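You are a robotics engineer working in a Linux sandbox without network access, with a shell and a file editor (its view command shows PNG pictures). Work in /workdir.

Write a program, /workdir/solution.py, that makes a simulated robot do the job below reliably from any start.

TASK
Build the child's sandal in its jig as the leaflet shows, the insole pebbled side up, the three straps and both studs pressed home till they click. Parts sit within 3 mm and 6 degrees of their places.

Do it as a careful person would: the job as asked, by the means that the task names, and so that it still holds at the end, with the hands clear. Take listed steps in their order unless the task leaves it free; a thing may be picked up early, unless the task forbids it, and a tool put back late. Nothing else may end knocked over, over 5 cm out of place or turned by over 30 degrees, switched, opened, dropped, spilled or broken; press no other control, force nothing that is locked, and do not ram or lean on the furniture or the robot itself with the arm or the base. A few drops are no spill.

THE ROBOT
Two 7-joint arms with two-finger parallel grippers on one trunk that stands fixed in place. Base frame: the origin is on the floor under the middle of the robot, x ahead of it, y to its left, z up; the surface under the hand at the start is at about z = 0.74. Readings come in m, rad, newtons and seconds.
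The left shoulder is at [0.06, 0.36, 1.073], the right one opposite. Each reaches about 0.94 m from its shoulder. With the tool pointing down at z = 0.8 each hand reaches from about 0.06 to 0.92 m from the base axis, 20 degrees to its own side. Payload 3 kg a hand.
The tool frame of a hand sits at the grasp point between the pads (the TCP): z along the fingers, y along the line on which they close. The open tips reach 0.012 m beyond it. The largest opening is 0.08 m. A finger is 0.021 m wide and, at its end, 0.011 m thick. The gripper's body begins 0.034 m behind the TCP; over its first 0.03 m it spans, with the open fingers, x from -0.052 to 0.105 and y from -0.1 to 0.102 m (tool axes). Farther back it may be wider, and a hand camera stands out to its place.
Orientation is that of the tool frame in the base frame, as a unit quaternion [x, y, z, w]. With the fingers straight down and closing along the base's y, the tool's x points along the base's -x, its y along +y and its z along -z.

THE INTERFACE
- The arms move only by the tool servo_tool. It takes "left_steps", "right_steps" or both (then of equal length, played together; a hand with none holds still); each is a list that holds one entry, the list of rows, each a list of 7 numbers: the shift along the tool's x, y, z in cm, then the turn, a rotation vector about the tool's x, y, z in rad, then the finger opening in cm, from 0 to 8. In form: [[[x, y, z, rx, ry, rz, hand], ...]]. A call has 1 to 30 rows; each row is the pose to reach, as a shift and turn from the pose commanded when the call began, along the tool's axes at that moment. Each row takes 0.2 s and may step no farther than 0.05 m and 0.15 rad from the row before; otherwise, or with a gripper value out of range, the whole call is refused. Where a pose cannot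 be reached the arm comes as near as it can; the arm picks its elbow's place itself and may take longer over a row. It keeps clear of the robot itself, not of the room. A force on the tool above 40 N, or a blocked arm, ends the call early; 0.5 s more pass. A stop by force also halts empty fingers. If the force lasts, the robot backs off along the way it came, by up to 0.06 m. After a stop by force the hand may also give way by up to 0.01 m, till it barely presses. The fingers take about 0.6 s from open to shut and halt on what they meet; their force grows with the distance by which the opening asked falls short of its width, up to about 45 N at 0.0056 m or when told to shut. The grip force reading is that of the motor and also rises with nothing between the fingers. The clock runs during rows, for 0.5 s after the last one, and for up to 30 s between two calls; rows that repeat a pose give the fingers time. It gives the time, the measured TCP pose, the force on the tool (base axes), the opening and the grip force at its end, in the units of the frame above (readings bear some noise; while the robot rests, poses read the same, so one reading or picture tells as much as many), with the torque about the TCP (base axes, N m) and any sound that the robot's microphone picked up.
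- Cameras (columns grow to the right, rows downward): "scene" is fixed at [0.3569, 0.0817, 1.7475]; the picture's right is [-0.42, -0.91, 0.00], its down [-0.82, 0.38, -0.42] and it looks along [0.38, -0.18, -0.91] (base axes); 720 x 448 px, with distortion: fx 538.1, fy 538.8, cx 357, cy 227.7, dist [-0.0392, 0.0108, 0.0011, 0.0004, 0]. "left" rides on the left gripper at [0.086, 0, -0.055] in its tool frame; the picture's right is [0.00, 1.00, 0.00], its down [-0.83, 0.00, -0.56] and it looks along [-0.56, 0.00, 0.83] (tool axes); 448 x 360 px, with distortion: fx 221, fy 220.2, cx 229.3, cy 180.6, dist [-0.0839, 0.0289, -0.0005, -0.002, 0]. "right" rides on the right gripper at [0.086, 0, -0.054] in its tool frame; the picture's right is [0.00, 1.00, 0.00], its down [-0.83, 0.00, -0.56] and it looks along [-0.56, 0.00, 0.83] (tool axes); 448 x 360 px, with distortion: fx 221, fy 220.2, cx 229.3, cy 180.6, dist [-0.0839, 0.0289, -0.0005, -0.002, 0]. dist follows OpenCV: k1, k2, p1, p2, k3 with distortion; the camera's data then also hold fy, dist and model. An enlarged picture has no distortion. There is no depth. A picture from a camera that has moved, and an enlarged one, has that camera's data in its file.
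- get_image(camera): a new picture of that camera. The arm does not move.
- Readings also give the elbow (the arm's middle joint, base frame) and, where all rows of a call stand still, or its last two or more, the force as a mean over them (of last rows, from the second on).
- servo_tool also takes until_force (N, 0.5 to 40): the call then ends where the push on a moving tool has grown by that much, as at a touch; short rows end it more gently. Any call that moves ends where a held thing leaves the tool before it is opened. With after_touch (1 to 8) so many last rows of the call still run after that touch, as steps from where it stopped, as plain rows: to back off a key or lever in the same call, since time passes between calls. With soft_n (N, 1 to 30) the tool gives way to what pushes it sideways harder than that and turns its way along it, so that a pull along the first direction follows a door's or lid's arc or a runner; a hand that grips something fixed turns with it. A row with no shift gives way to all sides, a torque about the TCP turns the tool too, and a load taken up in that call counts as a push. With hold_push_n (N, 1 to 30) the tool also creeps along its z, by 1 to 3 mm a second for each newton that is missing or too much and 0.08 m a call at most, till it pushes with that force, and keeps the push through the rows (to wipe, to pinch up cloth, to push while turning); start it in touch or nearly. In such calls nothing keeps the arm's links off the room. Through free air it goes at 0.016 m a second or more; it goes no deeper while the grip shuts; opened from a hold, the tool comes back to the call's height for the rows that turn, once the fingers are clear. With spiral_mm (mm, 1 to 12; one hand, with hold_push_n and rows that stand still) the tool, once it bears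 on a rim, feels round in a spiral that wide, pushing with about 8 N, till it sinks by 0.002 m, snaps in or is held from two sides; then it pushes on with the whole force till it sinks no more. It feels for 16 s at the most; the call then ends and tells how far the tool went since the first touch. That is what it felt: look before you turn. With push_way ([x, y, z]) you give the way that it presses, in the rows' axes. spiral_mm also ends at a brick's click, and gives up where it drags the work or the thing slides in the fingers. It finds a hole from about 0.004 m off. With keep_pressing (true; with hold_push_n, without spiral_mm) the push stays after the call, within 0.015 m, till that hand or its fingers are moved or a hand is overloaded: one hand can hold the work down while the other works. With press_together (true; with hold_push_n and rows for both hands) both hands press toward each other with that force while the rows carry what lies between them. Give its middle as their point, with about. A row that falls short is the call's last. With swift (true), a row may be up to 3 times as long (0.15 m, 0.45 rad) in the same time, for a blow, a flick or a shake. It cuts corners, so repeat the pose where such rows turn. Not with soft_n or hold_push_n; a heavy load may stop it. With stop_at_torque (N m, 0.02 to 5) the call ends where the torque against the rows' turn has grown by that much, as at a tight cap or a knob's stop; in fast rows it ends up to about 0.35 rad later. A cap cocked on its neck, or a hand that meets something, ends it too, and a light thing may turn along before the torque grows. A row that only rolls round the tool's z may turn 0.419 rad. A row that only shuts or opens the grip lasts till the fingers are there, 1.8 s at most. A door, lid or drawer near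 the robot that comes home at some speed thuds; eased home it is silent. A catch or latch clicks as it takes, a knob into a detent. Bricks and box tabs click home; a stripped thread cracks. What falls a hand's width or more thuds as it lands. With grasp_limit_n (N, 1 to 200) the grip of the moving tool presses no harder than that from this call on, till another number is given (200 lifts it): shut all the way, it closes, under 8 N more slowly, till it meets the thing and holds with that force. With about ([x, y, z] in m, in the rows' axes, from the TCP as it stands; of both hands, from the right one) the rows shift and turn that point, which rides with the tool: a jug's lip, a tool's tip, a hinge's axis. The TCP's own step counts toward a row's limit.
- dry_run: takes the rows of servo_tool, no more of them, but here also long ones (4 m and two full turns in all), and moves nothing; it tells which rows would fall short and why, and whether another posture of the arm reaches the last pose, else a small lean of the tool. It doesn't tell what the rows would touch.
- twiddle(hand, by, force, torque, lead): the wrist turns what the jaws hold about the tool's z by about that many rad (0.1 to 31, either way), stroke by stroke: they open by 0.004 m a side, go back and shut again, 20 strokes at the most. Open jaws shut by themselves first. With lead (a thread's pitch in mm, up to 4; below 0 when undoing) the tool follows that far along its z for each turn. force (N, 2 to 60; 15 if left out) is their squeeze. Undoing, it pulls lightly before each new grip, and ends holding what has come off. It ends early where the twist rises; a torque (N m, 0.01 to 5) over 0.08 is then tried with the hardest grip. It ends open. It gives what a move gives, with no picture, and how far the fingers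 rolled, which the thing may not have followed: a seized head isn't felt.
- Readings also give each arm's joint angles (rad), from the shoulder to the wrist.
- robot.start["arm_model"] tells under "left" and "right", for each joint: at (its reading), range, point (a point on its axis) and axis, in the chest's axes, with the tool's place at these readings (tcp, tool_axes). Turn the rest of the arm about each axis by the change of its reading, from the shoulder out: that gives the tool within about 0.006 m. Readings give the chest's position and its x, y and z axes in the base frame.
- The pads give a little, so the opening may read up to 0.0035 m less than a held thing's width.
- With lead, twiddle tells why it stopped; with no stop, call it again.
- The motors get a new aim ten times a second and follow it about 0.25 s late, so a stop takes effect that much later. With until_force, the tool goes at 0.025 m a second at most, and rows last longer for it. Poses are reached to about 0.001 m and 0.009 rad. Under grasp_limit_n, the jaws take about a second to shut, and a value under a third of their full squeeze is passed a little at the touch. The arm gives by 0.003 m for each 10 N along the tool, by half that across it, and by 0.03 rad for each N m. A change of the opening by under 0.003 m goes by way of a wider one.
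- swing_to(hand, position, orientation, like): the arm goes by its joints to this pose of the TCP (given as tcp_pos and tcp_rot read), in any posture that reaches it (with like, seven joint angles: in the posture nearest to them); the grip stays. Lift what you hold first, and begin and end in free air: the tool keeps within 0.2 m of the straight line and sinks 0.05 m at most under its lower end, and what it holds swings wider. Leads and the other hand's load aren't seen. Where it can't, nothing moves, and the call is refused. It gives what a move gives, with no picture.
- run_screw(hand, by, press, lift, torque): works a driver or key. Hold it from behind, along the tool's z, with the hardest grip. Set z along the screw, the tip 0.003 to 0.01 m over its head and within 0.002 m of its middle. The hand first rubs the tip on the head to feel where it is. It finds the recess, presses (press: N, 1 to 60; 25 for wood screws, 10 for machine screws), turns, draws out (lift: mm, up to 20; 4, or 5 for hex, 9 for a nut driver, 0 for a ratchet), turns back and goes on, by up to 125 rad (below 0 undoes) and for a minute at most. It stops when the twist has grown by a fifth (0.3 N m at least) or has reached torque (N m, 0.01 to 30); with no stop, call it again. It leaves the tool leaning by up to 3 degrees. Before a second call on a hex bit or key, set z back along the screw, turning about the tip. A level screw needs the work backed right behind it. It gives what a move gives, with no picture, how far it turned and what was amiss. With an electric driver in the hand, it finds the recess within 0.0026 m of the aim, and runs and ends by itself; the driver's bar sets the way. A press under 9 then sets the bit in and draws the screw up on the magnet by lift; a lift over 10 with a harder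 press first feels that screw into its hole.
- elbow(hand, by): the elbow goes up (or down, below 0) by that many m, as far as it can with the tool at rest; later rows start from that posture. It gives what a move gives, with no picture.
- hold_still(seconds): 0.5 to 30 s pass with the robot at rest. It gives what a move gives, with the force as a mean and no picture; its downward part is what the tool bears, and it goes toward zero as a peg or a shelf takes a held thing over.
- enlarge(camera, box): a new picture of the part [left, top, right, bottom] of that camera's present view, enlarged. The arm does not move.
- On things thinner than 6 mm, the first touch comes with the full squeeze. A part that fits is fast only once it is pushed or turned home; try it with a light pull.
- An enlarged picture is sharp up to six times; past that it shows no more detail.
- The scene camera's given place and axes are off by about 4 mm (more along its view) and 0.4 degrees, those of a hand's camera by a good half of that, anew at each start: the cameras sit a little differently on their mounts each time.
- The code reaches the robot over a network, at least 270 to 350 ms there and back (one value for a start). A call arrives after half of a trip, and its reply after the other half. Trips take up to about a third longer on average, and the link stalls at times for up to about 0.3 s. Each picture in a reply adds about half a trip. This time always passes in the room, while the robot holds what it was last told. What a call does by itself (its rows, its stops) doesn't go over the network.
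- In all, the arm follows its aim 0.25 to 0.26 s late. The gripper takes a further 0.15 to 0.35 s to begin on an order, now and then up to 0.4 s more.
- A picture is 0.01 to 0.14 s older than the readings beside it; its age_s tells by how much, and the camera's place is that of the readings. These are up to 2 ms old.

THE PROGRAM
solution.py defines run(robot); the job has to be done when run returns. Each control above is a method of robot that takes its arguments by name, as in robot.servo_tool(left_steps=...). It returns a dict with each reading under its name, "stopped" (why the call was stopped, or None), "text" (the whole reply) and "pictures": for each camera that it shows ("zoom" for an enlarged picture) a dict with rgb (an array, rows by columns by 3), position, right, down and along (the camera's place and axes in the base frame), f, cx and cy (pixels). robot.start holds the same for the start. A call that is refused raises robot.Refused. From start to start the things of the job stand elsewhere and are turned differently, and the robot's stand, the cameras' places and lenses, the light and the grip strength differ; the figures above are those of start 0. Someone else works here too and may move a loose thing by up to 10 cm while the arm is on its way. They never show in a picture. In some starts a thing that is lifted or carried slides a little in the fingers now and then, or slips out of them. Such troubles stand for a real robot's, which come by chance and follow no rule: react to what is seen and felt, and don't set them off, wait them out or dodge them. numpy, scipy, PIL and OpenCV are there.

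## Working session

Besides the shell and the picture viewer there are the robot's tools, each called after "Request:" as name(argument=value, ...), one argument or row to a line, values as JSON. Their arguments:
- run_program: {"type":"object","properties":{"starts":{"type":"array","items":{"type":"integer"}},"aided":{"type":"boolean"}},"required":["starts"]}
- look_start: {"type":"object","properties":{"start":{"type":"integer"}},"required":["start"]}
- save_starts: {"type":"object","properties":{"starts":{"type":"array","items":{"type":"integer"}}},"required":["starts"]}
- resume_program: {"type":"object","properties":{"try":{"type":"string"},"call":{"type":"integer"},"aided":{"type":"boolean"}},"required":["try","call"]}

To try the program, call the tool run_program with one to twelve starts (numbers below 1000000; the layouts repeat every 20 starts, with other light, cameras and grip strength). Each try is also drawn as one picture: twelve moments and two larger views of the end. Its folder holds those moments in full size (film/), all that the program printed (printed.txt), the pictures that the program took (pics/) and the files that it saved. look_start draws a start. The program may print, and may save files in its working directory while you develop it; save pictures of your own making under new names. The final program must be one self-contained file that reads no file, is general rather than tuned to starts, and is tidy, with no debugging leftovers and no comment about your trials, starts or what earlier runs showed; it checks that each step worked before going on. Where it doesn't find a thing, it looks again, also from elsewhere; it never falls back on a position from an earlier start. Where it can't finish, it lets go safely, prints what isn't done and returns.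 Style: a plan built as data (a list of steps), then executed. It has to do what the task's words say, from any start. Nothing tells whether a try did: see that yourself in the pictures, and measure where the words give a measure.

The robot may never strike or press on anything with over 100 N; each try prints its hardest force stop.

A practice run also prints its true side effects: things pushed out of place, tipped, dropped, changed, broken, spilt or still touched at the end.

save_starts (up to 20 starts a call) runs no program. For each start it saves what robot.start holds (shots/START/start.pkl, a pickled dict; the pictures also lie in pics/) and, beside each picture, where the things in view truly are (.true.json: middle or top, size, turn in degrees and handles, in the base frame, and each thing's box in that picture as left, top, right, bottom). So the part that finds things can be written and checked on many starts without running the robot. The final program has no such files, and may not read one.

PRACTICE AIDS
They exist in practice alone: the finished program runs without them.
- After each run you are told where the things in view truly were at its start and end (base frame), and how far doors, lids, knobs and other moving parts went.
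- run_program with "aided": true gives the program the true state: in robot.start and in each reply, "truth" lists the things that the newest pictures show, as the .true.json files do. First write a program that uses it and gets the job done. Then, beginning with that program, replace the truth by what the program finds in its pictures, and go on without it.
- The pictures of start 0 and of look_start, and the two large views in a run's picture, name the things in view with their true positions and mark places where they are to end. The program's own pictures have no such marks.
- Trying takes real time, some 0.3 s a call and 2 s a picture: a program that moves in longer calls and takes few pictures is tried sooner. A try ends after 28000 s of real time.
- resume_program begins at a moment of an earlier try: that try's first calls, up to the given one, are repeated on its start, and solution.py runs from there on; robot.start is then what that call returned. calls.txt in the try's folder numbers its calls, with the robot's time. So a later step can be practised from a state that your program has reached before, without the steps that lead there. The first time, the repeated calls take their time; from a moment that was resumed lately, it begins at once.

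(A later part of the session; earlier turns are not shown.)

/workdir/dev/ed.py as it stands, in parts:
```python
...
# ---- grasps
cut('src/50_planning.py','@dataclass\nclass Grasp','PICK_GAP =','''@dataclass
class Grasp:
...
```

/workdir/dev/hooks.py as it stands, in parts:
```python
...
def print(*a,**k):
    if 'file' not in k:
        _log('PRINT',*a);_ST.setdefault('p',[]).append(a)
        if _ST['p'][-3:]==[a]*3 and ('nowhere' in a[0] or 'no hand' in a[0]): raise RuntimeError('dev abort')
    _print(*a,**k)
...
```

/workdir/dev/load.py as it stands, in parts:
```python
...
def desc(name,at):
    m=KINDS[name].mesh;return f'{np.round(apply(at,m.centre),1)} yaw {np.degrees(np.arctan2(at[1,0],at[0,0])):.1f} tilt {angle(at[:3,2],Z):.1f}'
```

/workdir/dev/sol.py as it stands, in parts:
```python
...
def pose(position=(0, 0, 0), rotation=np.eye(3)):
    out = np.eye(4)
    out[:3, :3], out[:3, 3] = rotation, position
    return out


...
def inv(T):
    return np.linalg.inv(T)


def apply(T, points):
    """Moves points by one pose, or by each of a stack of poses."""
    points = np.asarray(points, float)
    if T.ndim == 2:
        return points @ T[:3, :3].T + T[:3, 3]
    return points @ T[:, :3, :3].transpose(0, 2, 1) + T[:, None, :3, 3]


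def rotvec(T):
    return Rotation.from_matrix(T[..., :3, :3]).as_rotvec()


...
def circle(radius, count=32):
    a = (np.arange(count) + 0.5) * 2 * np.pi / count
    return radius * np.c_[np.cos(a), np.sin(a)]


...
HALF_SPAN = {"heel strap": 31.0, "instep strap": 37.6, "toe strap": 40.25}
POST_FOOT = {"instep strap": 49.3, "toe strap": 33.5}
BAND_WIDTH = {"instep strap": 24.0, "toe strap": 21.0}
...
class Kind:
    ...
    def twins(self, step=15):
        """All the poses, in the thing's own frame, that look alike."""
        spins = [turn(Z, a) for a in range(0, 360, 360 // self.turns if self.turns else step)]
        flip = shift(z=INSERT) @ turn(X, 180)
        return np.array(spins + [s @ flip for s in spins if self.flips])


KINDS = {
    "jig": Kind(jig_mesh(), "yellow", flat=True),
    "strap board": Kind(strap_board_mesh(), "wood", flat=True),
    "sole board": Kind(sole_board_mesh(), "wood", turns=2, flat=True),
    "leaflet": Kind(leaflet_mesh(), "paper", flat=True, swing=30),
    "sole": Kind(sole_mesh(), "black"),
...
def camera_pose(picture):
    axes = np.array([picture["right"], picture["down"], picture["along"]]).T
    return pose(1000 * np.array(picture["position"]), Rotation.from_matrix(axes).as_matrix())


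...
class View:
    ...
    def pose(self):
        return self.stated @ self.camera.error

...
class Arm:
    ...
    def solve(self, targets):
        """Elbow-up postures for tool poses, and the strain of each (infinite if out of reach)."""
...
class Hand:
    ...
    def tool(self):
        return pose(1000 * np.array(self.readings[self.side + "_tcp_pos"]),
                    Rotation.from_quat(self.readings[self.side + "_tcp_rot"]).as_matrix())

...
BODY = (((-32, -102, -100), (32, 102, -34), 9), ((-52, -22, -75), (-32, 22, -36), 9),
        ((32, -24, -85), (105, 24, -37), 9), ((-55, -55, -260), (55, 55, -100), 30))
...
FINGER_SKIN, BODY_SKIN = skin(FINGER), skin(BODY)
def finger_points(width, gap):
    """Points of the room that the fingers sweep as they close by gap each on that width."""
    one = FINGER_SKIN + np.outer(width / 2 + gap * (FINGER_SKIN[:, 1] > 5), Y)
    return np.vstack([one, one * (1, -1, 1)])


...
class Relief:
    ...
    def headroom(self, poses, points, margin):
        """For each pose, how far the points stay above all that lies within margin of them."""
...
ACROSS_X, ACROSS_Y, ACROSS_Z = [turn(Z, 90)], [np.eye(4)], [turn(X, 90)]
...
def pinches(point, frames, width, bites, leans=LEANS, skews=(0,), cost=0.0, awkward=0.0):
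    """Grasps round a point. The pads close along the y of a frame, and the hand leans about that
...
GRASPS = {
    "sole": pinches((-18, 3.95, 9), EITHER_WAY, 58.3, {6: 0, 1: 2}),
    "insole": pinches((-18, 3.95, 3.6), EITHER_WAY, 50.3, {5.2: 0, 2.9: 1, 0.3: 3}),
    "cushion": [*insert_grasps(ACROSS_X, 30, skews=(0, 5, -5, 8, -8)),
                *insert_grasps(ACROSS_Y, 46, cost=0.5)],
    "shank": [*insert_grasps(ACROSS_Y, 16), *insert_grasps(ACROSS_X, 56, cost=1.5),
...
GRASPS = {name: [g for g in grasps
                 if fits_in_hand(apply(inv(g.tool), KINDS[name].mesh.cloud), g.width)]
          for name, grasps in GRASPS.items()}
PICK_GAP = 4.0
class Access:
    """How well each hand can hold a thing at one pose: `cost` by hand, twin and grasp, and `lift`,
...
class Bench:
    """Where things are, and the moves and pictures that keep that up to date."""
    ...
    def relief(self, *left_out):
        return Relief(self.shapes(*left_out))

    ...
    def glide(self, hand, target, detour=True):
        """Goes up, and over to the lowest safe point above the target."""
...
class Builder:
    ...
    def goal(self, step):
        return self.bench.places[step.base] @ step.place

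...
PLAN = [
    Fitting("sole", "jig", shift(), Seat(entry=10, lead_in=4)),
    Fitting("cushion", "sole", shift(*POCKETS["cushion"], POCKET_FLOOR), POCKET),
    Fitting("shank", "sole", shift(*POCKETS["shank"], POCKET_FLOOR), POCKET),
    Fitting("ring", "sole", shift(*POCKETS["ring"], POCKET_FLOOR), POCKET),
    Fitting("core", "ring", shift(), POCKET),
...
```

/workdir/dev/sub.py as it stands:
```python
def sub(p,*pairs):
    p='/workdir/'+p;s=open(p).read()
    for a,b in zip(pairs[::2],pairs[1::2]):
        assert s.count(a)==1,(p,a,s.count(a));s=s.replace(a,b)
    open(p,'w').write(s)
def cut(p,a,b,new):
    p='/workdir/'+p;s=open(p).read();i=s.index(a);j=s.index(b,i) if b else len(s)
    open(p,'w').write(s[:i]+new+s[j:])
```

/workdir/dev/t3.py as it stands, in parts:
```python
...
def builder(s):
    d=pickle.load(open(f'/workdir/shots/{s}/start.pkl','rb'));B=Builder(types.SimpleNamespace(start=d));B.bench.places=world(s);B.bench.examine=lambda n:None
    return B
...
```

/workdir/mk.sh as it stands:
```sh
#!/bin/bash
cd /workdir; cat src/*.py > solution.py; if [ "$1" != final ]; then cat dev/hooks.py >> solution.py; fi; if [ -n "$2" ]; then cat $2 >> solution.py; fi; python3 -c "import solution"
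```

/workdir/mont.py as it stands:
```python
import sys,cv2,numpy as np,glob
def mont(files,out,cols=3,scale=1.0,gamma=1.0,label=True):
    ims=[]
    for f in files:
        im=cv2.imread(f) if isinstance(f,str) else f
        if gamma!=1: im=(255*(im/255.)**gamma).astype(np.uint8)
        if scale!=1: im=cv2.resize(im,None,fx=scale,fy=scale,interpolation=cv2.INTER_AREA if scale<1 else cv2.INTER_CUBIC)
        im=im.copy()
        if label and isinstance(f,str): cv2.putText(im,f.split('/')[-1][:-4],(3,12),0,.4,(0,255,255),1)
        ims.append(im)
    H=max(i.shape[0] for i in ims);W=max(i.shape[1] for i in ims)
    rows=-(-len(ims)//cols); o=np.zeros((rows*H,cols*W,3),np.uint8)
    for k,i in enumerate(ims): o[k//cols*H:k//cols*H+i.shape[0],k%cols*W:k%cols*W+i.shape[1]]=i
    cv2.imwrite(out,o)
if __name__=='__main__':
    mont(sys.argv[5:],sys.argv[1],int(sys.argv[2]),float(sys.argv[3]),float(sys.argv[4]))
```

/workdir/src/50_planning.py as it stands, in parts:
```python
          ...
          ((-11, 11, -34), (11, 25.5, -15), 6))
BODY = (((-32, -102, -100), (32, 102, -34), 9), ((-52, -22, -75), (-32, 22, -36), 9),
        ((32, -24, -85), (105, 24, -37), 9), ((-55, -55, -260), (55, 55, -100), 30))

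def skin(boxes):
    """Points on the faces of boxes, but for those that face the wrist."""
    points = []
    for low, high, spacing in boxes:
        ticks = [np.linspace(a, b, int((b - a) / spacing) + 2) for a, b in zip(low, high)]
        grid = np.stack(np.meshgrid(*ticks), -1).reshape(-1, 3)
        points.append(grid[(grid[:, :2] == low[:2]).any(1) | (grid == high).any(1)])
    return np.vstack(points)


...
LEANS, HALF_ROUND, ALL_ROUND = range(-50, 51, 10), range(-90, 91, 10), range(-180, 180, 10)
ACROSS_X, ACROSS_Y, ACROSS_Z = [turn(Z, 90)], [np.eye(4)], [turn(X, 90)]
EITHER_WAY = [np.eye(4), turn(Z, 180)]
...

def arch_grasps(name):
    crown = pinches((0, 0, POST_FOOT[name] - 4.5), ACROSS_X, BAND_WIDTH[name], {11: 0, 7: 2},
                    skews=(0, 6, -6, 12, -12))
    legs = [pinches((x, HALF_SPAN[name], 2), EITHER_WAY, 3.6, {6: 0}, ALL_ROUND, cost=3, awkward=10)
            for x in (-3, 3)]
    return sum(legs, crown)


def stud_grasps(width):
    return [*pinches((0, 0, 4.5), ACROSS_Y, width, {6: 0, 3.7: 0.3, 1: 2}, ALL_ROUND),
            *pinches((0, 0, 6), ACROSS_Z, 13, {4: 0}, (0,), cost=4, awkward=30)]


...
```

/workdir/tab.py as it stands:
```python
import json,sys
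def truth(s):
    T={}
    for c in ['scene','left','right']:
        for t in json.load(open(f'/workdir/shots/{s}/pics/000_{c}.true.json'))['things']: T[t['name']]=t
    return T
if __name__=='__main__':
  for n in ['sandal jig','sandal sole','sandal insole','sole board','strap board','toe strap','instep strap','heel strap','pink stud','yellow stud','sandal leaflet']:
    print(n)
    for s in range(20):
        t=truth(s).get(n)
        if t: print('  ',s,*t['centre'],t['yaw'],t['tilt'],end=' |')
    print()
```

```bash
cd /workdir && ./mk.sh && cd dev && cat load.py && cat > t5.py <<'E'
from t3 import *
B=builder(0);b=B.bench
d=pickle.load(open('/workdir/shots/0/start.pkl','rb'))
print(np.round(d['arm_model']['right']['range'],2).tolist())
for st in PLAN:
    if isinstance(st,Fitting):
        if st.part=='pink stud': break
        b.places[st.part]=B.goal(st)
name='pink stud';at=b.places[name];print(at[:3,3], b.places['strap board'][:3,3], np.degrees(rotvec(b.places['strap board'])))
rel=b.relief(name);h=b.hands[1]
for low3 in (0.68,0.5,0.4):
  h.arm.low[3]=low3
  for bite in (6,3.7,1):
    for lean in range(20,60,3):
        gs=pinches((0,0,4.5),ACROSS_Y,19,{bite:0},(lean,-lean))
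        tools=((at@KINDS[name].twins(5))[:,None]@np.array([g.tool for g in gs])).reshape(-1,4,4)
        q,st=h.arm.solve(tools);ok=np.isfinite(st)
        if ok.any():
            fr=rel.headroom(tools[ok],finger_points(19,4),2);br=rel.headroom(tools[ok],BODY_SKIN,7)
            k=np.argmax(np.minimum(fr-0.4,br-3))
            print(low3,bite,lean,ok.sum(),round(fr[k],1),round(br[k],1),np.round(q[ok][k],2),np.round(tools[ok][k][:3,2],2),np.round(tools[ok][k][:3,0],2))
E
export OMP_NUM_THREADS=1 OPENBLAS_NUM_THREADS=1; python3 t5.py
```

```text
import glob,sys,pickle,time,types
sys.path.insert(0,'/workdir')
from mont import mont
from tab import truth
src=''.join(open(f).read() for f in sorted(glob.glob('/workdir/src/*.py')))
open('/workdir/dev/sol.py','w').write(src)
from sol import *
NAMES={'jig':'sandal jig','sole':'sandal sole','insole':'sandal insole','cushion':'ball cushion','ring':'heel ring','core':'heel core'}
def toolof(s,h): return pose(1000*np.array(s[h+'_tcp_pos']),Rotation.from_quat(s[h+'_tcp_rot']).as_matrix())
def startviews(s):
    d=pickle.load(open(f'/workdir/shots/{s}/start.pkl','rb'));cams={};vs=[]
    for h in HANDS:
        cams[h]=Camera(d['pictures'][h],toolof(d,h),80);vs.append(View(cams[h],d['pictures'][h],toolof(d,h),80))
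    return d,cams,vs
def draw(v,items,sc=1,gamma=.8):
    im=cv2.resize((255*(v.rgb[:,:,::-1]/255.)**gamma).astype(np.uint8),None,fx=sc,fy=sc,interpolation=cv2.INTER_CUBIC)
    for mesh,at in items:
        p=mesh.contours(apply(inv(at),v.eye),max(.3,3*abs(pixel_size(v,apply(at,mesh.centre)))/sc))[0]
        for u in (v.project(apply(at,p))+.5)*sc-.5:
            if np.abs(u).max()<5000: cv2.circle(im,tuple(np.round(u*8).astype(int).tolist()),5,(0,255,0),-1,cv2.LINE_AA,3)
    return im
def desc(name,at):
    m=KINDS[name].mesh;return f'{np.round(apply(at,m.centre),1)} yaw {np.degrees(np.arctan2(at[1,0],at[0,0])):.1f} tilt {angle(at[:3,2],Z):.1f}'
[[-2.86, 2.86], [-1.73, 1.73], [-2.86, 2.86], [0.1, 3.04], [-2.86, 2.86], [-0.58, 3.12], [-3.65, 2.08]]
[ 937. -291.  740.] [ 765. -205.  748.] [0. 0. 0.]
0.68 3.7 38 2 -1.2 -8.7 [ 0.06  1.48  0.02  0.68 -0.43  0.35 -2.59] [ 0.61 -0.09 -0.79] [ 0.78 -0.11  0.62]
0.68 3.7 41 1 -1.2 -11.9 [ 0.06  1.48  0.01  0.69 -0.64  0.34 -2.32] [ 0.64 -0.15 -0.75] [ 0.74 -0.17  0.66]
0.68 3.7 44 2 -1.3 -40.7 [ 0.06  1.48  0.07  0.69  0.74  0.35 -1.05] [ 0.62  0.32 -0.72] [-0.64 -0.33 -0.69]
0.68 3.7 47 3 -1.3 -23.0 [ 0.06  1.48  0.    0.69 -0.98  0.33 -1.92] [ 0.7  -0.23 -0.68] [ 0.65 -0.21  0.73]
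0.68 3.7 50 4 -1.6 -21.3 [0.09 1.48 0.01 0.69 1.13 0.31 1.78] [ 0.68  0.35 -0.64] [0.57 0.29 0.77]
0.68 3.7 53 6 -2.1 -24.5 [0.1  1.48 0.01 0.68 1.28 0.3  1.63] [ 0.71  0.36 -0.6 ] [0.54 0.27 0.8 ]
0.68 3.7 56 4 -2.6 -61.5 [ 0.04  1.48  0.16  0.69  1.27  0.26 -1.64] [ 0.74  0.38 -0.56] [-0.5  -0.25 -0.83]
0.68 3.7 59 4 -4.6 -30.7 [0.07 1.48 0.01 0.68 1.53 0.41 1.33] [ 0.73  0.45 -0.52] [0.44 0.27 0.86]
0.68 1 35 7 1.1 -3.4 [ 0.06  1.47  0.03  0.69 -0.25  0.38 -2.83] [ 0.57 -0.03 -0.82] [ 0.82 -0.04  0.57]
0.68 1 38 6 0.9 -6.6 [ 0.07  1.47  0.01  0.69 -0.53  0.39 -2.41] [ 0.6  -0.14 -0.79] [ 0.77 -0.18  0.62]
0.68 1 41 6 0.8 -5.4 [ 0.06  1.45  0.01  0.73 -0.66  0.33 -2.29] [ 0.64 -0.15 -0.75] [ 0.74 -0.17  0.66]
0.68 1 44 5 0.7 -8.4 [ 0.05  1.45  0.01  0.75 -0.81  0.28 -2.15] [ 0.68 -0.16 -0.72] [ 0.7  -0.16  0.69]
0.68 1 47 7 -3.4 -11.4 [0.07 1.46 0.01 0.69 1.01 0.41 1.82] [ 0.62  0.39 -0.68] [0.58 0.36 0.73]
0.68 1 50 9 0.4 -14.5 [ 0.04  1.46 -0.    0.73 -1.14  0.22 -1.84] [ 0.75 -0.17 -0.64] [ 0.63 -0.14  0.77]
0.68 1 53 12 0.3 -17.5 [ 0.04  1.47 -0.    0.71 -1.31  0.21 -1.67] [ 0.78 -0.18 -0.6 ] [ 0.59 -0.14  0.8 ]
0.68 1 56 16 -4.4 -16.6 [0.05 1.47 0.01 0.68 1.37 0.49 1.42] [ 0.66  0.5  -0.56] [0.45 0.34 0.83]
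0.68 1 59 12 -4.8 -20.0 [0.04 1.47 0.01 0.69 1.48 0.5  1.32] [ 0.68  0.52 -0.52] [0.41 0.31 0.86]
0.5 6 35 8 -3.0 -7.5 [ 0.07  1.55  0.03  0.55 -0.22  0.44 -2.85] [ 0.57 -0.03 -0.82] [ 0.82 -0.04  0.57]
0.5 6 38 3 -3.0 -10.5 [ 0.08  1.54  0.01  0.58 -0.49  0.43 -2.46] [ 0.6  -0.14 -0.79] [ 0.77 -0.18  0.62]
0.5 6 41 3 -3.0 -18.0 [ 0.08  1.53  0.01  0.59 -0.67  0.43 -2.22] [ 0.62 -0.2  -0.75] [ 0.72 -0.23  0.66]
0.5 6 44 4 -2.9 -21.3 [ 0.09  1.54  0.    0.56 -0.82  0.47 -2.01] [ 0.64 -0.27 -0.72] [ 0.66 -0.28  0.69]
0.5 6 47 5 -2.9 -24.6 [ 0.08  1.52 -0.    0.61 -0.96  0.43 -1.88] [ 0.67 -0.29 -0.68] [ 0.63 -0.27  0.73]
0.5 6 50 8 -5.0 -17.7 [0.05 1.55 0.01 0.56 1.07 0.51 1.72] [ 0.61  0.46 -0.64] [0.51 0.39 0.77]
0.5 6 53 8 -5.3 -20.5 [0.05 1.53 0.01 0.58 1.2  0.49 1.6 ] [ 0.64  0.48 -0.6 ] [0.48 0.36 0.8 ]
0.5 6 56 10 -5.6 -23.3 [0.05 1.52 0.01 0.6  1.32 0.49 1.48] [ 0.66  0.5  -0.56] [0.45 0.34 0.83]
0.5 6 59 12 -5.8 -26.2 [0.05 1.52 0.01 0.61 1.44 0.5  1.37] [ 0.68  0.52 -0.52] [0.41 0.31 0.86]
0.5 3.7 35 11 -1.1 -5.6 [ 0.07  1.52  0.02  0.59 -0.33  0.45 -2.68] [ 0.57 -0.08 -0.82] [ 0.81 -0.11  0.57]
0.5 3.7 38 8 -1.2 -8.7 [ 0.07  1.5   0.01  0.64 -0.51  0.41 -2.43] [ 0.6  -0.14 -0.79] [ 0.77 -0.18  0.62]
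0.5 3.7 41 7 -1.2 -11.9 [ 0.06  1.48  0.01  0.69 -0.64  0.34 -2.32] [ 0.64 -0.15 -0.75] [ 0.74 -0.17  0.66]
0.5 3.7 44 7 -1.3 -19.6 [ 0.09  1.51  0.    0.62 -0.85  0.45 -1.98] [ 0.64 -0.27 -0.72] [ 0.66 -0.28  0.69]
0.5 3.7 47 11 -3.2 -13.3 [0.07 1.49 0.   0.65 0.99 0.42 1.85] [ 0.62  0.39 -0.68] [0.58 0.36 0.73]
0.5 3.7 50 12 -3.5 -16.2 [0.07 1.49 0.01 0.67 1.13 0.4  1.72] [ 0.65  0.41 -0.64] [0.55 0.34 0.77]
0.5 3.7 53 16 -5.7 -15.0 [0.03 1.57 0.01 0.51 1.15 0.6  1.59] [ 0.59  0.53 -0.6 ] [0.45 0.4  0.8 ]
0.5 3.7 56 18 -5.9 -18.1 [0.02 1.55 0.01 0.55 1.26 0.59 1.48] [ 0.62  0.55 -0.56] [0.42 0.37 0.83]
0.5 3.7 59 20 -6.2 -21.4 [0.02 1.54 0.01 0.57 1.37 0.6  1.38] [ 0.64  0.57 -0.52] [0.38 0.34 0.86]
0.5 1 32 8 1.3 -0.3 [ 0.07  1.54  0.03  0.54 -0.18  0.52 -2.89] [ 0.53 -0.03 -0.85] [ 0.85 -0.04  0.53]
0.5 1 35 13 1.1 -3.4 [ 0.08  1.51  0.01  0.6  -0.42  0.48 -2.52] [ 0.56 -0.13 -0.82] [ 0.8  -0.18  0.57]
0.5 1 38 12 0.9 -6.6 [ 0.07  1.47  0.01  0.69 -0.53  0.39 -2.41] [ 0.6  -0.14 -0.79] [ 0.77 -0.18  0.62]
0.5 1 41 9 0.8 -5.4 [ 0.06  1.45  0.01  0.73 -0.66  0.33 -2.29] [ 0.64 -0.15 -0.75] [ 0.74 -0.17  0.66]
0.5 1 44 10 0.7 -8.4 [ 0.05  1.45  0.01  0.75 -0.81  0.28 -2.15] [ 0.68 -0.16 -0.72] [ 0.7  -0.16  0.69]
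0.5 1 47 11 -5.4 -7.9 [0.05 1.49 0.01 0.63 1.   0.5  1.77] [ 0.58  0.44 -0.68] [0.54 0.41 0.73]
0.5 1 50 17 -3.7 -10.6 [0.05 1.48 0.01 0.66 1.12 0.49 1.65] [ 0.61  0.46 -0.64] [0.51 0.39 0.77]
0.5 1 53 18 -4.1 -13.4 [0.05 1.47 0.01 0.67 1.25 0.48 1.54] [ 0.64  0.48 -0.6 ] [0.48 0.36 0.8 ]
0.5 1 56 20 -4.4 -16.6 [0.05 1.47 0.01 0.68 1.37 0.49 1.42] [ 0.66  0.5  -0.56] [0.45 0.34 0.83]
0.5 1 59 23 -4.8 -20.0 [0.04 1.47 0.01 0.69 1.48 0.5  1.32] [ 0.68  0.52 -0.52] [0.41 0.31 0.86]
0.4 6 35 8 -3.0 -7.5 [ 0.07  1.55  0.03  0.55 -0.22  0.44 -2.85] [ 0.57 -0.03 -0.82] [ 0.82 -0.04  0.57]
0.4 6 38 3 -3.0 -10.5 [ 0.08  1.54  0.01  0.58 -0.49  0.43 -2.46] [ 0.6  -0.14 -0.79] [ 0.77 -0.18  0.62]
0.4 6 41 3 -3.0 -18.0 [ 0.08  1.53  0.01  0.59 -0.67  0.43 -2.22] [ 0.62 -0.2  -0.75] [ 0.72 -0.23  0.66]
0.4 6 44 4 -2.9 -21.3 [ 0.09  1.54  0.    0.56 -0.82  0.47 -2.01] [ 0.64 -0.27 -0.72] [ 0.66 -0.28  0.69]
0.4 6 47 5 -2.9 -24.6 [ 0.08  1.52 -0.    0.61 -0.96  0.43 -1.88] [ 0.67 -0.29 -0.68] [ 0.63 -0.27  0.73]
0.4 6 50 8 -5.0 -17.7 [0.05 1.55 0.01 0.56 1.07 0.51 1.72] [ 0.61  0.46 -0.64] [0.51 0.39 0.77]
0.4 6 53 8 -5.3 -20.5 [0.05 1.53 0.01 0.58 1.2  0.49 1.6 ] [ 0.64  0.48 -0.6 ] [0.48 0.36 0.8 ]
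0.4 6 56 10 -5.6 -23.3 [0.05 1.52 0.01 0.6  1.32 0.49 1.48] [ 0.66  0.5  -0.56] [0.45 0.34 0.83]
0.4 6 59 12 -5.8 -26.2 [0.05 1.52 0.01 0.61 1.44 0.5  1.37] [ 0.68  0.52 -0.52] [0.41 0.31 0.86]
0.4 3.7 35 13 -1.1 -5.6 [ 0.07  1.52  0.02  0.59 -0.33  0.45 -2.68] [ 0.57 -0.08 -0.82] [ 0.81 -0.11  0.57]
0.4 3.7 38 8 -1.2 -8.7 [ 0.07  1.5   0.01  0.64 -0.51  0.41 -2.43] [ 0.6  -0.14 -0.79] [ 0.77 -0.18  0.62]
0.4 3.7 41 7 -1.2 -11.9 [ 0.06  1.48  0.01  0.69 -0.64  0.34 -2.32] [ 0.64 -0.15 -0.75] [ 0.74 -0.17  0.66]
0.4 3.7 44 9 -1.3 -19.6 [ 0.11  1.58  0.    0.48 -0.82  0.56 -1.95] [ 0.61 -0.33 -0.72] [ 0.64 -0.34  0.69]
0.4 3.7 47 11 -3.2 -13.3 [0.07 1.49 0.   0.65 0.99 0.42 1.85] [ 0.62  0.39 -0.68] [0.58 0.36 0.73]
0.4 3.7 50 12 -3.5 -16.2 [0.07 1.49 0.01 0.67 1.13 0.4  1.72] [ 0.65  0.41 -0.64] [0.55 0.34 0.77]
0.4 3.7 53 16 -5.7 -15.0 [0.03 1.57 0.01 0.51 1.15 0.6  1.59] [ 0.59  0.53 -0.6 ] [0.45 0.4  0.8 ]
0.4 3.7 56 18 -5.9 -18.1 [0.02 1.55 0.01 0.55 1.26 0.59 1.48] [ 0.62  0.55 -0.56] [0.42 0.37 0.83]
0.4 3.7 59 20 -6.2 -21.4 [0.02 1.54 0.01 0.57 1.37 0.6  1.38] [ 0.64  0.57 -0.52] [0.38 0.34 0.86]
0.4 1 32 11 1.3 -0.3 [ 0.08  1.58  0.01  0.46 -0.24  0.57 -2.75] [ 0.52 -0.07 -0.85] [ 0.84 -0.12  0.53]
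0.4 1 35 15 1.1 -3.4 [ 0.08  1.51  0.01  0.6  -0.42  0.48 -2.52] [ 0.56 -0.13 -0.82] [ 0.8  -0.18  0.57]
0.4 1 38 12 0.9 -6.6 [ 0.07  1.47  0.01  0.69 -0.53  0.39 -2.41] [ 0.6  -0.14 -0.79] [ 0.77 -0.18  0.62]
0.4 1 41 9 0.8 -5.4 [ 0.06  1.45  0.01  0.73 -0.66  0.33 -2.29] [ 0.64 -0.15 -0.75] [ 0.74 -0.17  0.66]
0.4 1 44 10 0.7 -8.4 [ 0.05  1.45  0.01  0.75 -0.81  0.28 -2.15] [ 0.68 -0.16 -0.72] [ 0.7  -0.16  0.69]
0.4 1 47 11 -5.4 -7.9 [0.05 1.49 0.01 0.63 1.   0.5  1.77] [ 0.58  0.44 -0.68] [0.54 0.41 0.73]
0.4 1 50 17 -3.7 -10.6 [0.05 1.48 0.01 0.66 1.12 0.49 1.65] [ 0.61  0.46 -0.64] [0.51 0.39 0.77]
0.4 1 53 18 -4.1 -13.4 [0.05 1.47 0.01 0.67 1.25 0.48 1.54] [ 0.64  0.48 -0.6 ] [0.48 0.36 0.8 ]
0.4 1 56 20 -4.4 -16.6 [0.05 1.47 0.01 0.68 1.37 0.49 1.42] [ 0.66  0.5  -0.56] [0.45 0.34 0.83]
0.4 1 59 23 -4.8 -20.0 [0.04 1.47 0.01 0.69 1.48 0.5  1.32] [ 0.68  0.52 -0.52] [0.41 0.31 0.86]
```

View /workdir/start0/pics/000_scene.png

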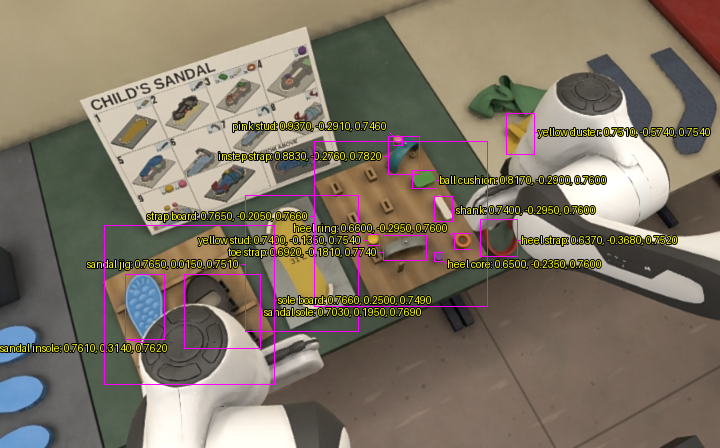

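```bash
cd /workdir && cat > dev/x2.py <<'E'

def _run(robot):
    b=Bench(robot);sc=camera_pose(robot.start['pictures']['scene']);h=b.hands[0]
    out=[]
    b.glide(b.hands[1],b.hands[1].park)
    for k,(z,y) in enumerate(((-sc[:3,1],sc[:3,2]),(-sc[:3,1],-sc[:3,2]),(-sc[:3,1],sc[:3,0]),(-sc[:3,1],-sc[:3,0]))):
        T=pose(apply(sc,(0,-60,520)),np.c_[np.cross(y,z),y,z])
        try: robot.swing_to(hand='left',position=(T[:3,3]/1000).tolist(),orientation=Rotation.from_matrix(T[:3,:3]).as_quat().tolist())
        except robot.Refused as x: print(k,x);continue
        r=robot.enlarge(camera='scene',box=[180,110,540,334]);h.readings.update(r)
        out.append((h.tool,r['pictures']['zoom']))
    _pk.dump(out,open('hand.pkl','wb'))
E
./mk.sh dev dev/x2.py
```

```text
(no output)
```

Request:
run_program(
  starts=[0],
  aided=true,
)

```text
start 0: the program ran to its end; ended at 23 s after 9 calls; force stops 0; side effects: none; picture: runs/016_start0/film.png
truly, at the start (base frame, m): sandal jig middle [0.765, 0.015, 0.751], turned -90.0 degrees; sandal sole middle [0.703, 0.195, 0.769], turned -76.0 degrees; heel ring middle [0.66, -0.295, 0.76], turned -90.0 degrees; heel core middle [0.65, -0.235, 0.76], turned -90.0 degrees; shank middle [0.74, -0.295, 0.76], turned -90.0 degrees; ball cushion middle [0.817, -0.29, 0.76], turned -90.0 degrees; sandal insole middle [0.761, 0.314, 0.762], turned -85.0 degrees; toe strap middle [0.692, -0.181, 0.774], turned -99.0 degrees; instep strap middle [0.883, -0.276, 0.782], turned 115.0 degrees; heel strap middle [0.637, -0.368, 0.752], turned -105.0 degrees; pink stud middle [0.937, -0.291, 0.746], turned -13.0 degrees; yellow stud middle [0.74, -0.135, 0.754], turned 86.0 degrees; strap board middle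 [0.765, -0.205, 0.766], turned -90.0 degrees; yellow duster middle [0.751, -0.574, 0.754]; sole board middle [0.766, 0.25, 0.749], turned -85.0 degrees
truly, at the end (base frame, m): sandal jig middle [0.765, 0.015, 0.751], turned -90.0 degrees; sandal sole middle [0.703, 0.195, 0.769], turned -76.0 degrees; heel ring middle [0.66, -0.295, 0.76], turned -90.0 degrees; heel core middle [0.65, -0.235, 0.76], turned -90.0 degrees; shank middle [0.74, -0.295, 0.76], turned -90.0 degrees; ball cushion middle [0.817, -0.29, 0.76], turned -90.0 degrees; sandal insole middle [0.761, 0.314, 0.762], turned -85.0 degrees; toe strap middle [0.692, -0.181, 0.774], turned -99.0 degrees; instep strap middle [0.883, -0.276, 0.782], turned 115.0 degrees; heel strap middle [0.637, -0.368, 0.752], turned -105.0 degrees; pink stud middle [0.937, -0.291, 0.746], turned -13.0 degrees; yellow stud middle [0.74, -0.135, 0.754], turned 86.0 degrees; yellow duster middle [0.751, -0.574, 0.754]
```

```bash
cd /workdir && ./mk.sh && cd dev && cat ../runs/016_start0/printed.txt; cat > g8.py <<'E'
from load import *
out=pickle.load(open('/workdir/runs/016_start0/hand.pkl','rb'));ims=[]
for T,p in out:
    cp=camera_pose(p);im=p['rgb'][:,:,::-1].copy();print(im.shape,p['f'])
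    def pr(P):
        l=apply(inv(cp)@T,P);return l[...,:2]/l[...,2:]*p['f']+(p['cx'],p['cy'])
    side=abs(T[:3,1]@cp[:3,2])>0.9
    for lo,hi,_ in BODY:
        if side: q=[(lo[0],0,lo[2]),(hi[0],0,lo[2]),(hi[0],0,hi[2]),(lo[0],0,hi[2])]
        else: q=[(0,lo[1],lo[2]),(0,hi[1],lo[2]),(0,hi[1],hi[2]),(0,lo[1],hi[2])]
        cv2.polylines(im,[np.rint(pr(q)).astype(np.int32)],True,(0,255,0),1)
    cv2.circle(im,tuple(np.rint(pr([0,0,0])).astype(int).tolist()),3,(0,0,255),-1)
    ims.append(im)
cv2.imwrite('/workdir/pics/m.png',np.vstack([np.hstack(ims[i:i+2]) if len(ims[i:i+2])==2 else np.hstack([ims[i],ims[i]*0]) for i in range(0,len(ims),2)]))
E
python3 g8.py
```

```text
(450, 720, 3) 1069.2
(450, 720, 3) 1069.2
(450, 720, 3) 1069.2
(450, 720, 3) 1069.2
```

View /workdir/pics/m.png

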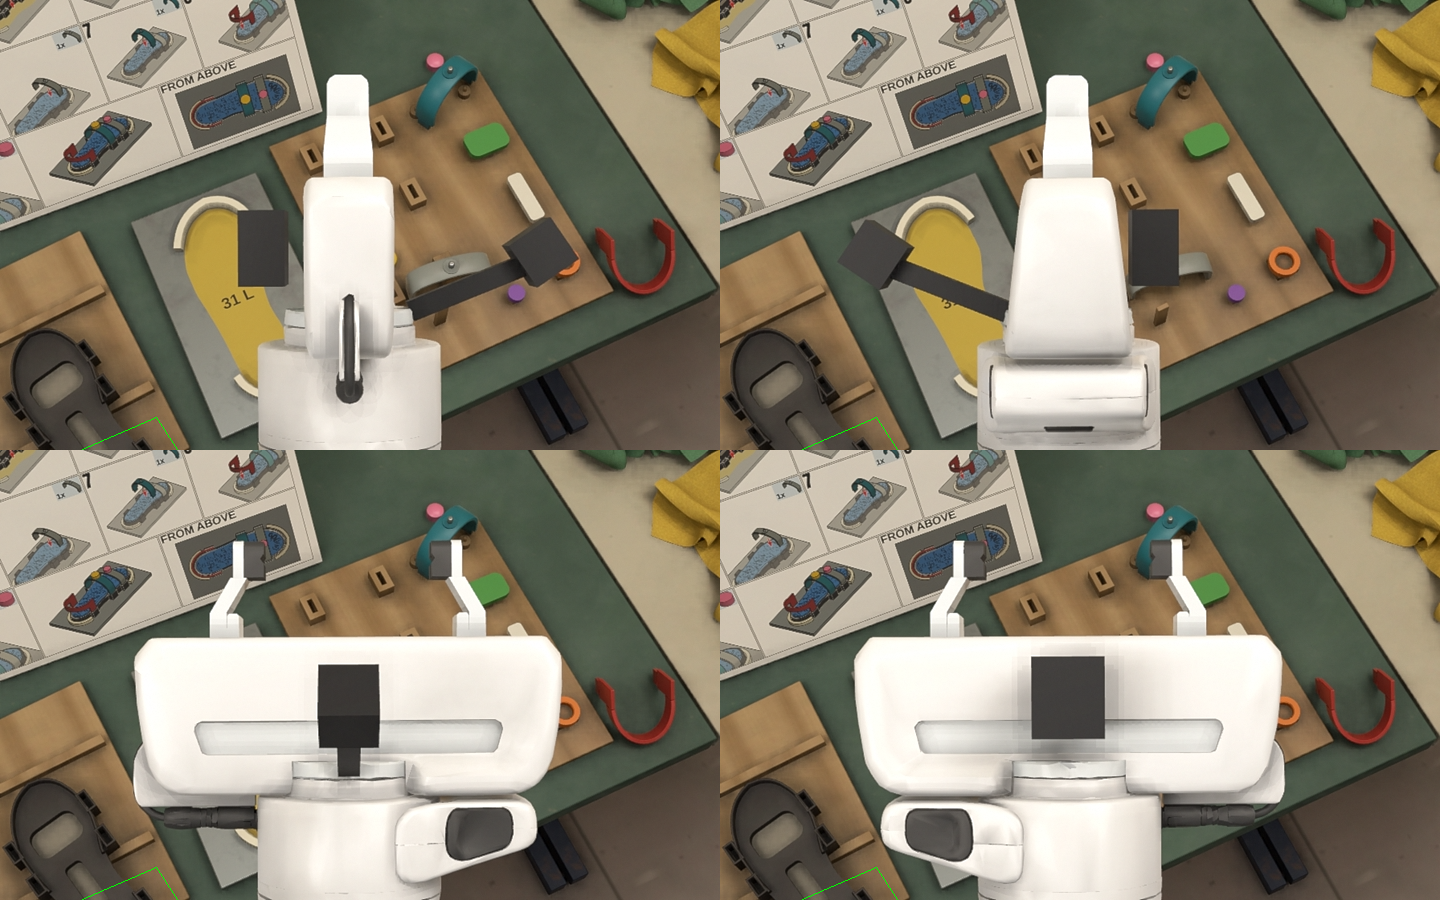

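```bash
cd /workdir/dev && python3 - <<'E'
from sub import *
cut('src/50_planning.py','BODY = (','\n\n\ndef skin','''BODY = (((-22, -102, -60), (22, 102, -34), 9), ((-32, -102, -145), (32, 102, -60), 13),
        ((-52, -17, -82), (-29, 17, -45), 9), ((60, -15, -90), (109, 15, -50), 9),
        ((-55, -55, -260), (55, 55, -100), 30))''')
sub('src/50_planning.py',"{6: 0, 3.7: 0.3, 1: 2}, ALL_ROUND),","{6: 0, 3.7: 0.3, 2: 1.3, 1: 2}, range(-180, 180, 5)),")
E
export OMP_NUM_THREADS=1 OPENBLAS_NUM_THREADS=1; (python3 t3.py 0 1 3 4 5 6 7 8 9 10 > /tmp/a.txt &  python3 t3.py 11 12 13 14 15 16 17 18 19 > /tmp/b.txt; wait); cat /tmp/a.txt /tmp/b.txt
```

```text
{'sole': 26, 'insole': 47, 'cushion': 342, 'shank': 136, 'ring': 59, 'core': 59, 'toe strap': 187, 'instep strap': 197, 'heel strap': 166, 'pink stud': 289, 'yellow stud': 289}
0 cushi rw30 30/30 z-2 | toe s lw21 21/21 z14 | inste rw24 12/12 z26 | heel  rw66 35/10 z14 | pink  rw19 35/35 z1 15s | yello rw22 10/10 z1
1 sole lw58 10/10 z2 | heel  rw66 25/20 z14 | yello rw22 15/15 z1
3 inste rw24 30/30 z33 | heel  rw66 25/20 z14
4 toe s rw21 30/30 z17 | heel  lw66 1/0 z15
5 toe s instep strap:rw24 10/10 z33 STAGE t0 6s,rw21 32/32 z15 | heel  lw66 18/20 z14
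6 heel  rw66 25/20 z14
7 cushi rw30 10/10 z-0 | heel  rw66 25/20 z14 | yello rw22 10/10 z1
8 shank rw16 10/10 z-0 | heel  rw4 5/5 z15 STAGE t45,rw66 25/20 z14
9 shank rw16 10/10 z-0 | heel  rw4 12/20 z14
10 cushi rw30 10/10 z-0 | toe s rw21 21/21 z18 4s | inste rw24 10/10 z33 | heel  lw66 12/20 z14 | pink  rw19 10/10 z1 | yello lw22 15/15 z1
{'sole': 26, 'insole': 47, 'cushion': 342, 'shank': 136, 'ring': 59, 'core': 59, 'toe strap': 187, 'instep strap': 197, 'heel strap': 166, 'pink stud': 289, 'yellow stud': 289}
11 cushi rw30 20/20 z-1 | toe s rw21 20/20 z17 | inste rw24 10/10 z33 | heel  lw66 42/10 z14 | pink  rw19 15/15 z1
12 heel  rw66 35/10 z14 | yello rw22 10/10 z1
13 toe s rw21 10/10 z17 | heel  rw66 25/20 z14
14 heel  lw66 23/20 z14
15 toe s rw21 10/10 z17 | heel  rw66 25/20 z14
16 cushi rw30 20/20 z-1 | toe s !!FAIL | inste rw24 10/10 z33 | heel  lw66 25/20 z14 | pink  rw19 25/25 z1 | yello rw22 10/10 z1
17 sole lw58 10/10 z7 | toe s rw21 50/50 z18 | yello rw22 15/15 z1
18 sole lw58 10/10 z2 | cushi rw30 20/20 z-1 | toe s rw21 12/12 z14 | heel  rw4 20/10 z14 | pink  rw19 10/10 z1 | yello rw22 15/15 z1
19 shank rw16 10/10 z-0 | heel  rw66 1/10 z14 | pink  lw19 15/15 z1 | yello rw22 5/5 z3
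```

```bash
cd /workdir/dev && cat > t5.py <<'E'
from t3 import *
s=int(sys.argv[1]);name=sys.argv[2]
B=builder(s);b=B.bench
for st in PLAN:
    if isinstance(st,Fitting):
        if st.part==name: break
        b.places[st.part]=B.goal(st);B.done[st.part]=st
for n,a in b.places.items(): print(n,desc(n,a))
rel=b.relief(name);gs=GRASPS[name];tw=KINDS[name].twins()
pick=Access(b.hands,rel,gs,b.places[name]@tw,PICK_GAP);put=Access(b.hands,rel,gs,B.goal(st)@tw,0,st.seat.proud)
print('pick',np.isfinite(pick.best).sum(1),'put',np.isfinite(put.best).sum(1))
for h in (0,1):
  for k in np.argsort(pick.best[h])[:6]: print(h,gs[k].width,np.round(gs[k].tool[:3,2],2),pick.best[h,k],put.best[h,k])
E
python3 t5.py 16 'toe strap'; ls ../shots/16/pics
```

```text
jig [715.3  64.4 752. ] yaw 0.0 tilt 0.0
strap board [ 715. -155.  744.] yaw 0.0 tilt 0.0
sole board [718. 295. 744.] yaw 2.0 tilt 0.0
sole [714.9  64.2 763. ] yaw 0.0 tilt 0.0
insole [715.1  64.3 771.6] yaw 0.0 tilt 0.0
cushion [761.   64.  763.7] yaw 0.0 tilt 0.0
shank [699.   69.  763.7] yaw 0.0 tilt 0.0
ring [646.   65.1 763.7] yaw 0.0 tilt 0.0
core [646.   65.1 763.7] yaw 0.0 tilt 0.0
toe strap [ 587.  -101.   770.8] yaw -151.0 tilt 0.0
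instep strap [742.  -54.  778.6] yaw -60.0 tilt 0.0
heel strap [ 670. -187.  760.] yaw 18.0 tilt 45.0
pink stud [ 900.  -226.   746.5] yaw -136.0 tilt 0.0
yellow stud [ 860.  -302.   746.5] yaw -47.0 tilt 0.0
pick [0 0] put [95 30]
0 21.0 [ 0.    0.77 -0.64] inf 4.000000000015387
0 21.0 [ 0.1   0.76 -0.64] inf 5.242168966665775
0 21.0 [-0.1   0.76 -0.64] inf 5.242168966665775
0 21.0 [ 0.    0.64 -0.77] inf 2.560000000017484
0 21.0 [ 0.1   0.64 -0.76] inf 3.8079171344569955
0 21.0 [-0.1   0.64 -0.76] inf 3.8079171344569955
1 21.0 [ 0.    0.77 -0.64] inf inf
1 21.0 [ 0.1   0.76 -0.64] inf inf
1 21.0 [-0.1   0.76 -0.64] inf inf
1 21.0 [ 0.    0.64 -0.77] inf inf
1 21.0 [ 0.1   0.64 -0.76] inf inf
1 21.0 [-0.1   0.64 -0.76] inf inf
000_left.json
000_left.png
000_left.true.json
000_right.json
000_right.png
000_right.true.json
000_scene.json
000_scene.png
000_scene.true.json
```

```bash
cd /workdir/dev && python3 - <<'E'
from load import *
im=cv2.imread('/workdir/shots/16/pics/000_scene.png');import json
print(truth(16)['toe strap'],truth(16)['heel strap'])
r=cv2.imread('/workdir/shots/16/pics/000_right.png');l=cv2.imread('/workdir/shots/16/pics/000_left.png')
a=cv2.resize(im,None,fx=1.6,fy=1.6,interpolation=cv2.INTER_CUBIC);b=cv2.resize(np.hstack([l,r]),(a.shape[1],int(360*a.shape[1]/896)))
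cv2.imwrite('/workdir/pics/m.png',np.vstack([a,b]))
E
```

```text
{'name': 'toe strap', 'centre': [0.587, -0.101, 0.774], 'size': [0.084, 0.021, 0.053], 'yaw': 119.0, 'tilt': 0, 'foot_top_z': [0.748, 0.8], 'box': [298, 35, 375, 90]} {'name': 'heel strap', 'centre': [0.67, -0.187, 0.76], 'size': [0.066, 0.059, 0.058], 'yaw': -72.0, 'tilt': 45, 'foot_top_z': [0.718, 0.801], 'box': [240, 94, 291, 151]}
```

View /workdir/pics/m.png

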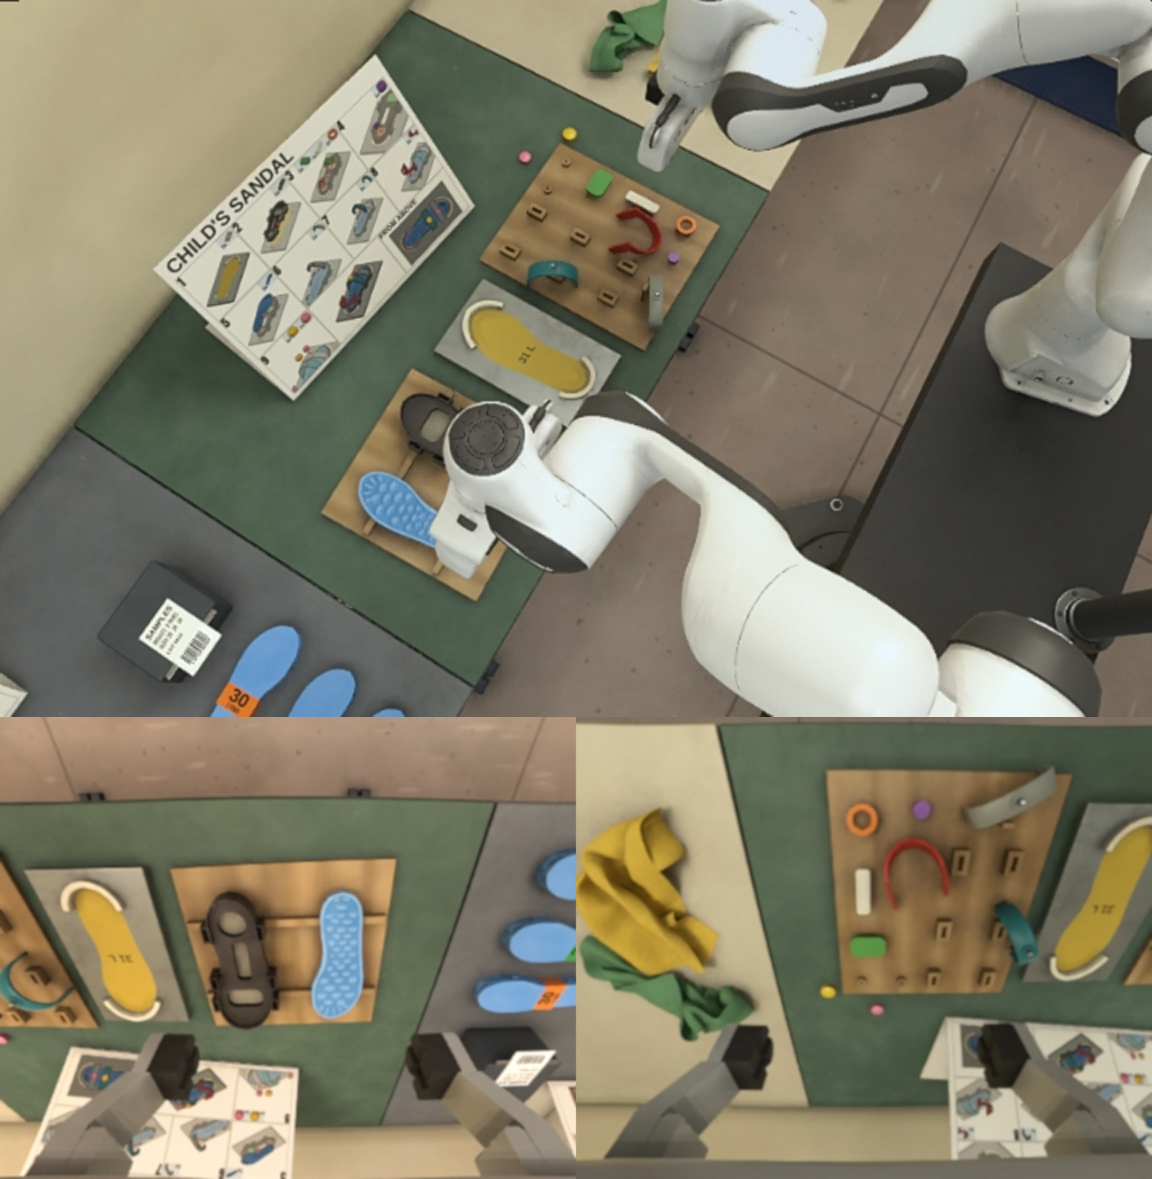

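```bash
cd /workdir/dev && python3 - <<'E'
from sub import *
cut('src/50_planning.py','def arch_grasps','\n\n\ndef stud_grasps','''def arch_grasps(name):
    """By the edges of the band at or beside its crown, or by one leg."""
    height, width = POST_FOOT[name] - 4.5, BAND_WIDTH[name]
    crown = pinches((0, 0, height), ACROSS_X, width, {11: 0, 7: 2}, skews=(0, 6, -6, 12, -12))
    beside = [pinches((0, y, height - y * y / 110), ACROSS_X, width, {10: 0, 6: 2}, cost=abs(y) / 4,
                      awkward=10 * (abs(y) > 10)) for y in (-18, -8, 8, 18)]
    legs = [pinches((x, HALF_SPAN[name], 2), EITHER_WAY, 3.6, {6: 0}, ALL_ROUND, cost=3, awkward=10)
            for x in (-3, 3)]
    return sum(beside + legs, crown)''')
E
export OMP_NUM_THREADS=1 OPENBLAS_NUM_THREADS=1; (python3 t3.py 0 3 4 5 10 > /tmp/a.txt &  python3 t3.py 11 13 16 17 18 > /tmp/b.txt; wait); cat /tmp/a.txt /tmp/b.txt; cd ..; ./mk.sh
```

```text
{'sole': 26, 'insole': 47, 'cushion': 342, 'shank': 136, 'ring': 59, 'core': 59, 'toe strap': 275, 'instep strap': 285, 'heel strap': 166, 'pink stud': 289, 'yellow stud': 289}
0 cushi rw30 30/30 z-2 | toe s lw21 21/21 z14 | inste rw24 12/12 z26 | heel  rw66 35/10 z14 | pink  rw19 35/35 z1 12s | yello rw22 10/10 z1
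3 inste rw24 30/30 z33 | heel  rw66 25/20 z14
4 toe s rw21 30/30 z17 | heel  lw66 1/0 z15
5 toe s rw21 50/50 z21 7s | inste rw24 10/10 z33 | heel  lw66 18/20 z14
10 cushi rw30 10/10 z-0 | toe s rw21 21/21 z18 | inste rw24 10/10 z33 | heel  lw66 12/20 z14 | pink  rw19 10/10 z1 | yello lw22 15/15 z1
{'sole': 26, 'insole': 47, 'cushion': 342, 'shank': 136, 'ring': 59, 'core': 59, 'toe strap': 275, 'instep strap': 285, 'heel strap': 166, 'pink stud': 289, 'yellow stud': 289}
11 cushi rw30 20/20 z-1 | toe s rw21 20/20 z17 | inste rw24 10/10 z33 | heel  lw66 42/10 z14 | pink  rw19 15/15 z1
13 toe s rw21 10/10 z17 | heel  rw66 25/20 z14
16 cushi rw30 20/20 z-1 | inste rw24 10/10 z33 | heel  lw66 25/20 z14 | pink  rw19 25/25 z1 | yello rw22 10/10 z1
17 sole lw58 10/10 z7 | toe s rw21 50/50 z18 5s | yello rw22 15/15 z1
18 sole lw58 10/10 z2 | cushi rw30 20/20 z-1 | toe s rw21 12/12 z14 | heel  rw4 20/10 z14 | pink  rw19 10/10 z1 | yello rw22 15/15 z1
```

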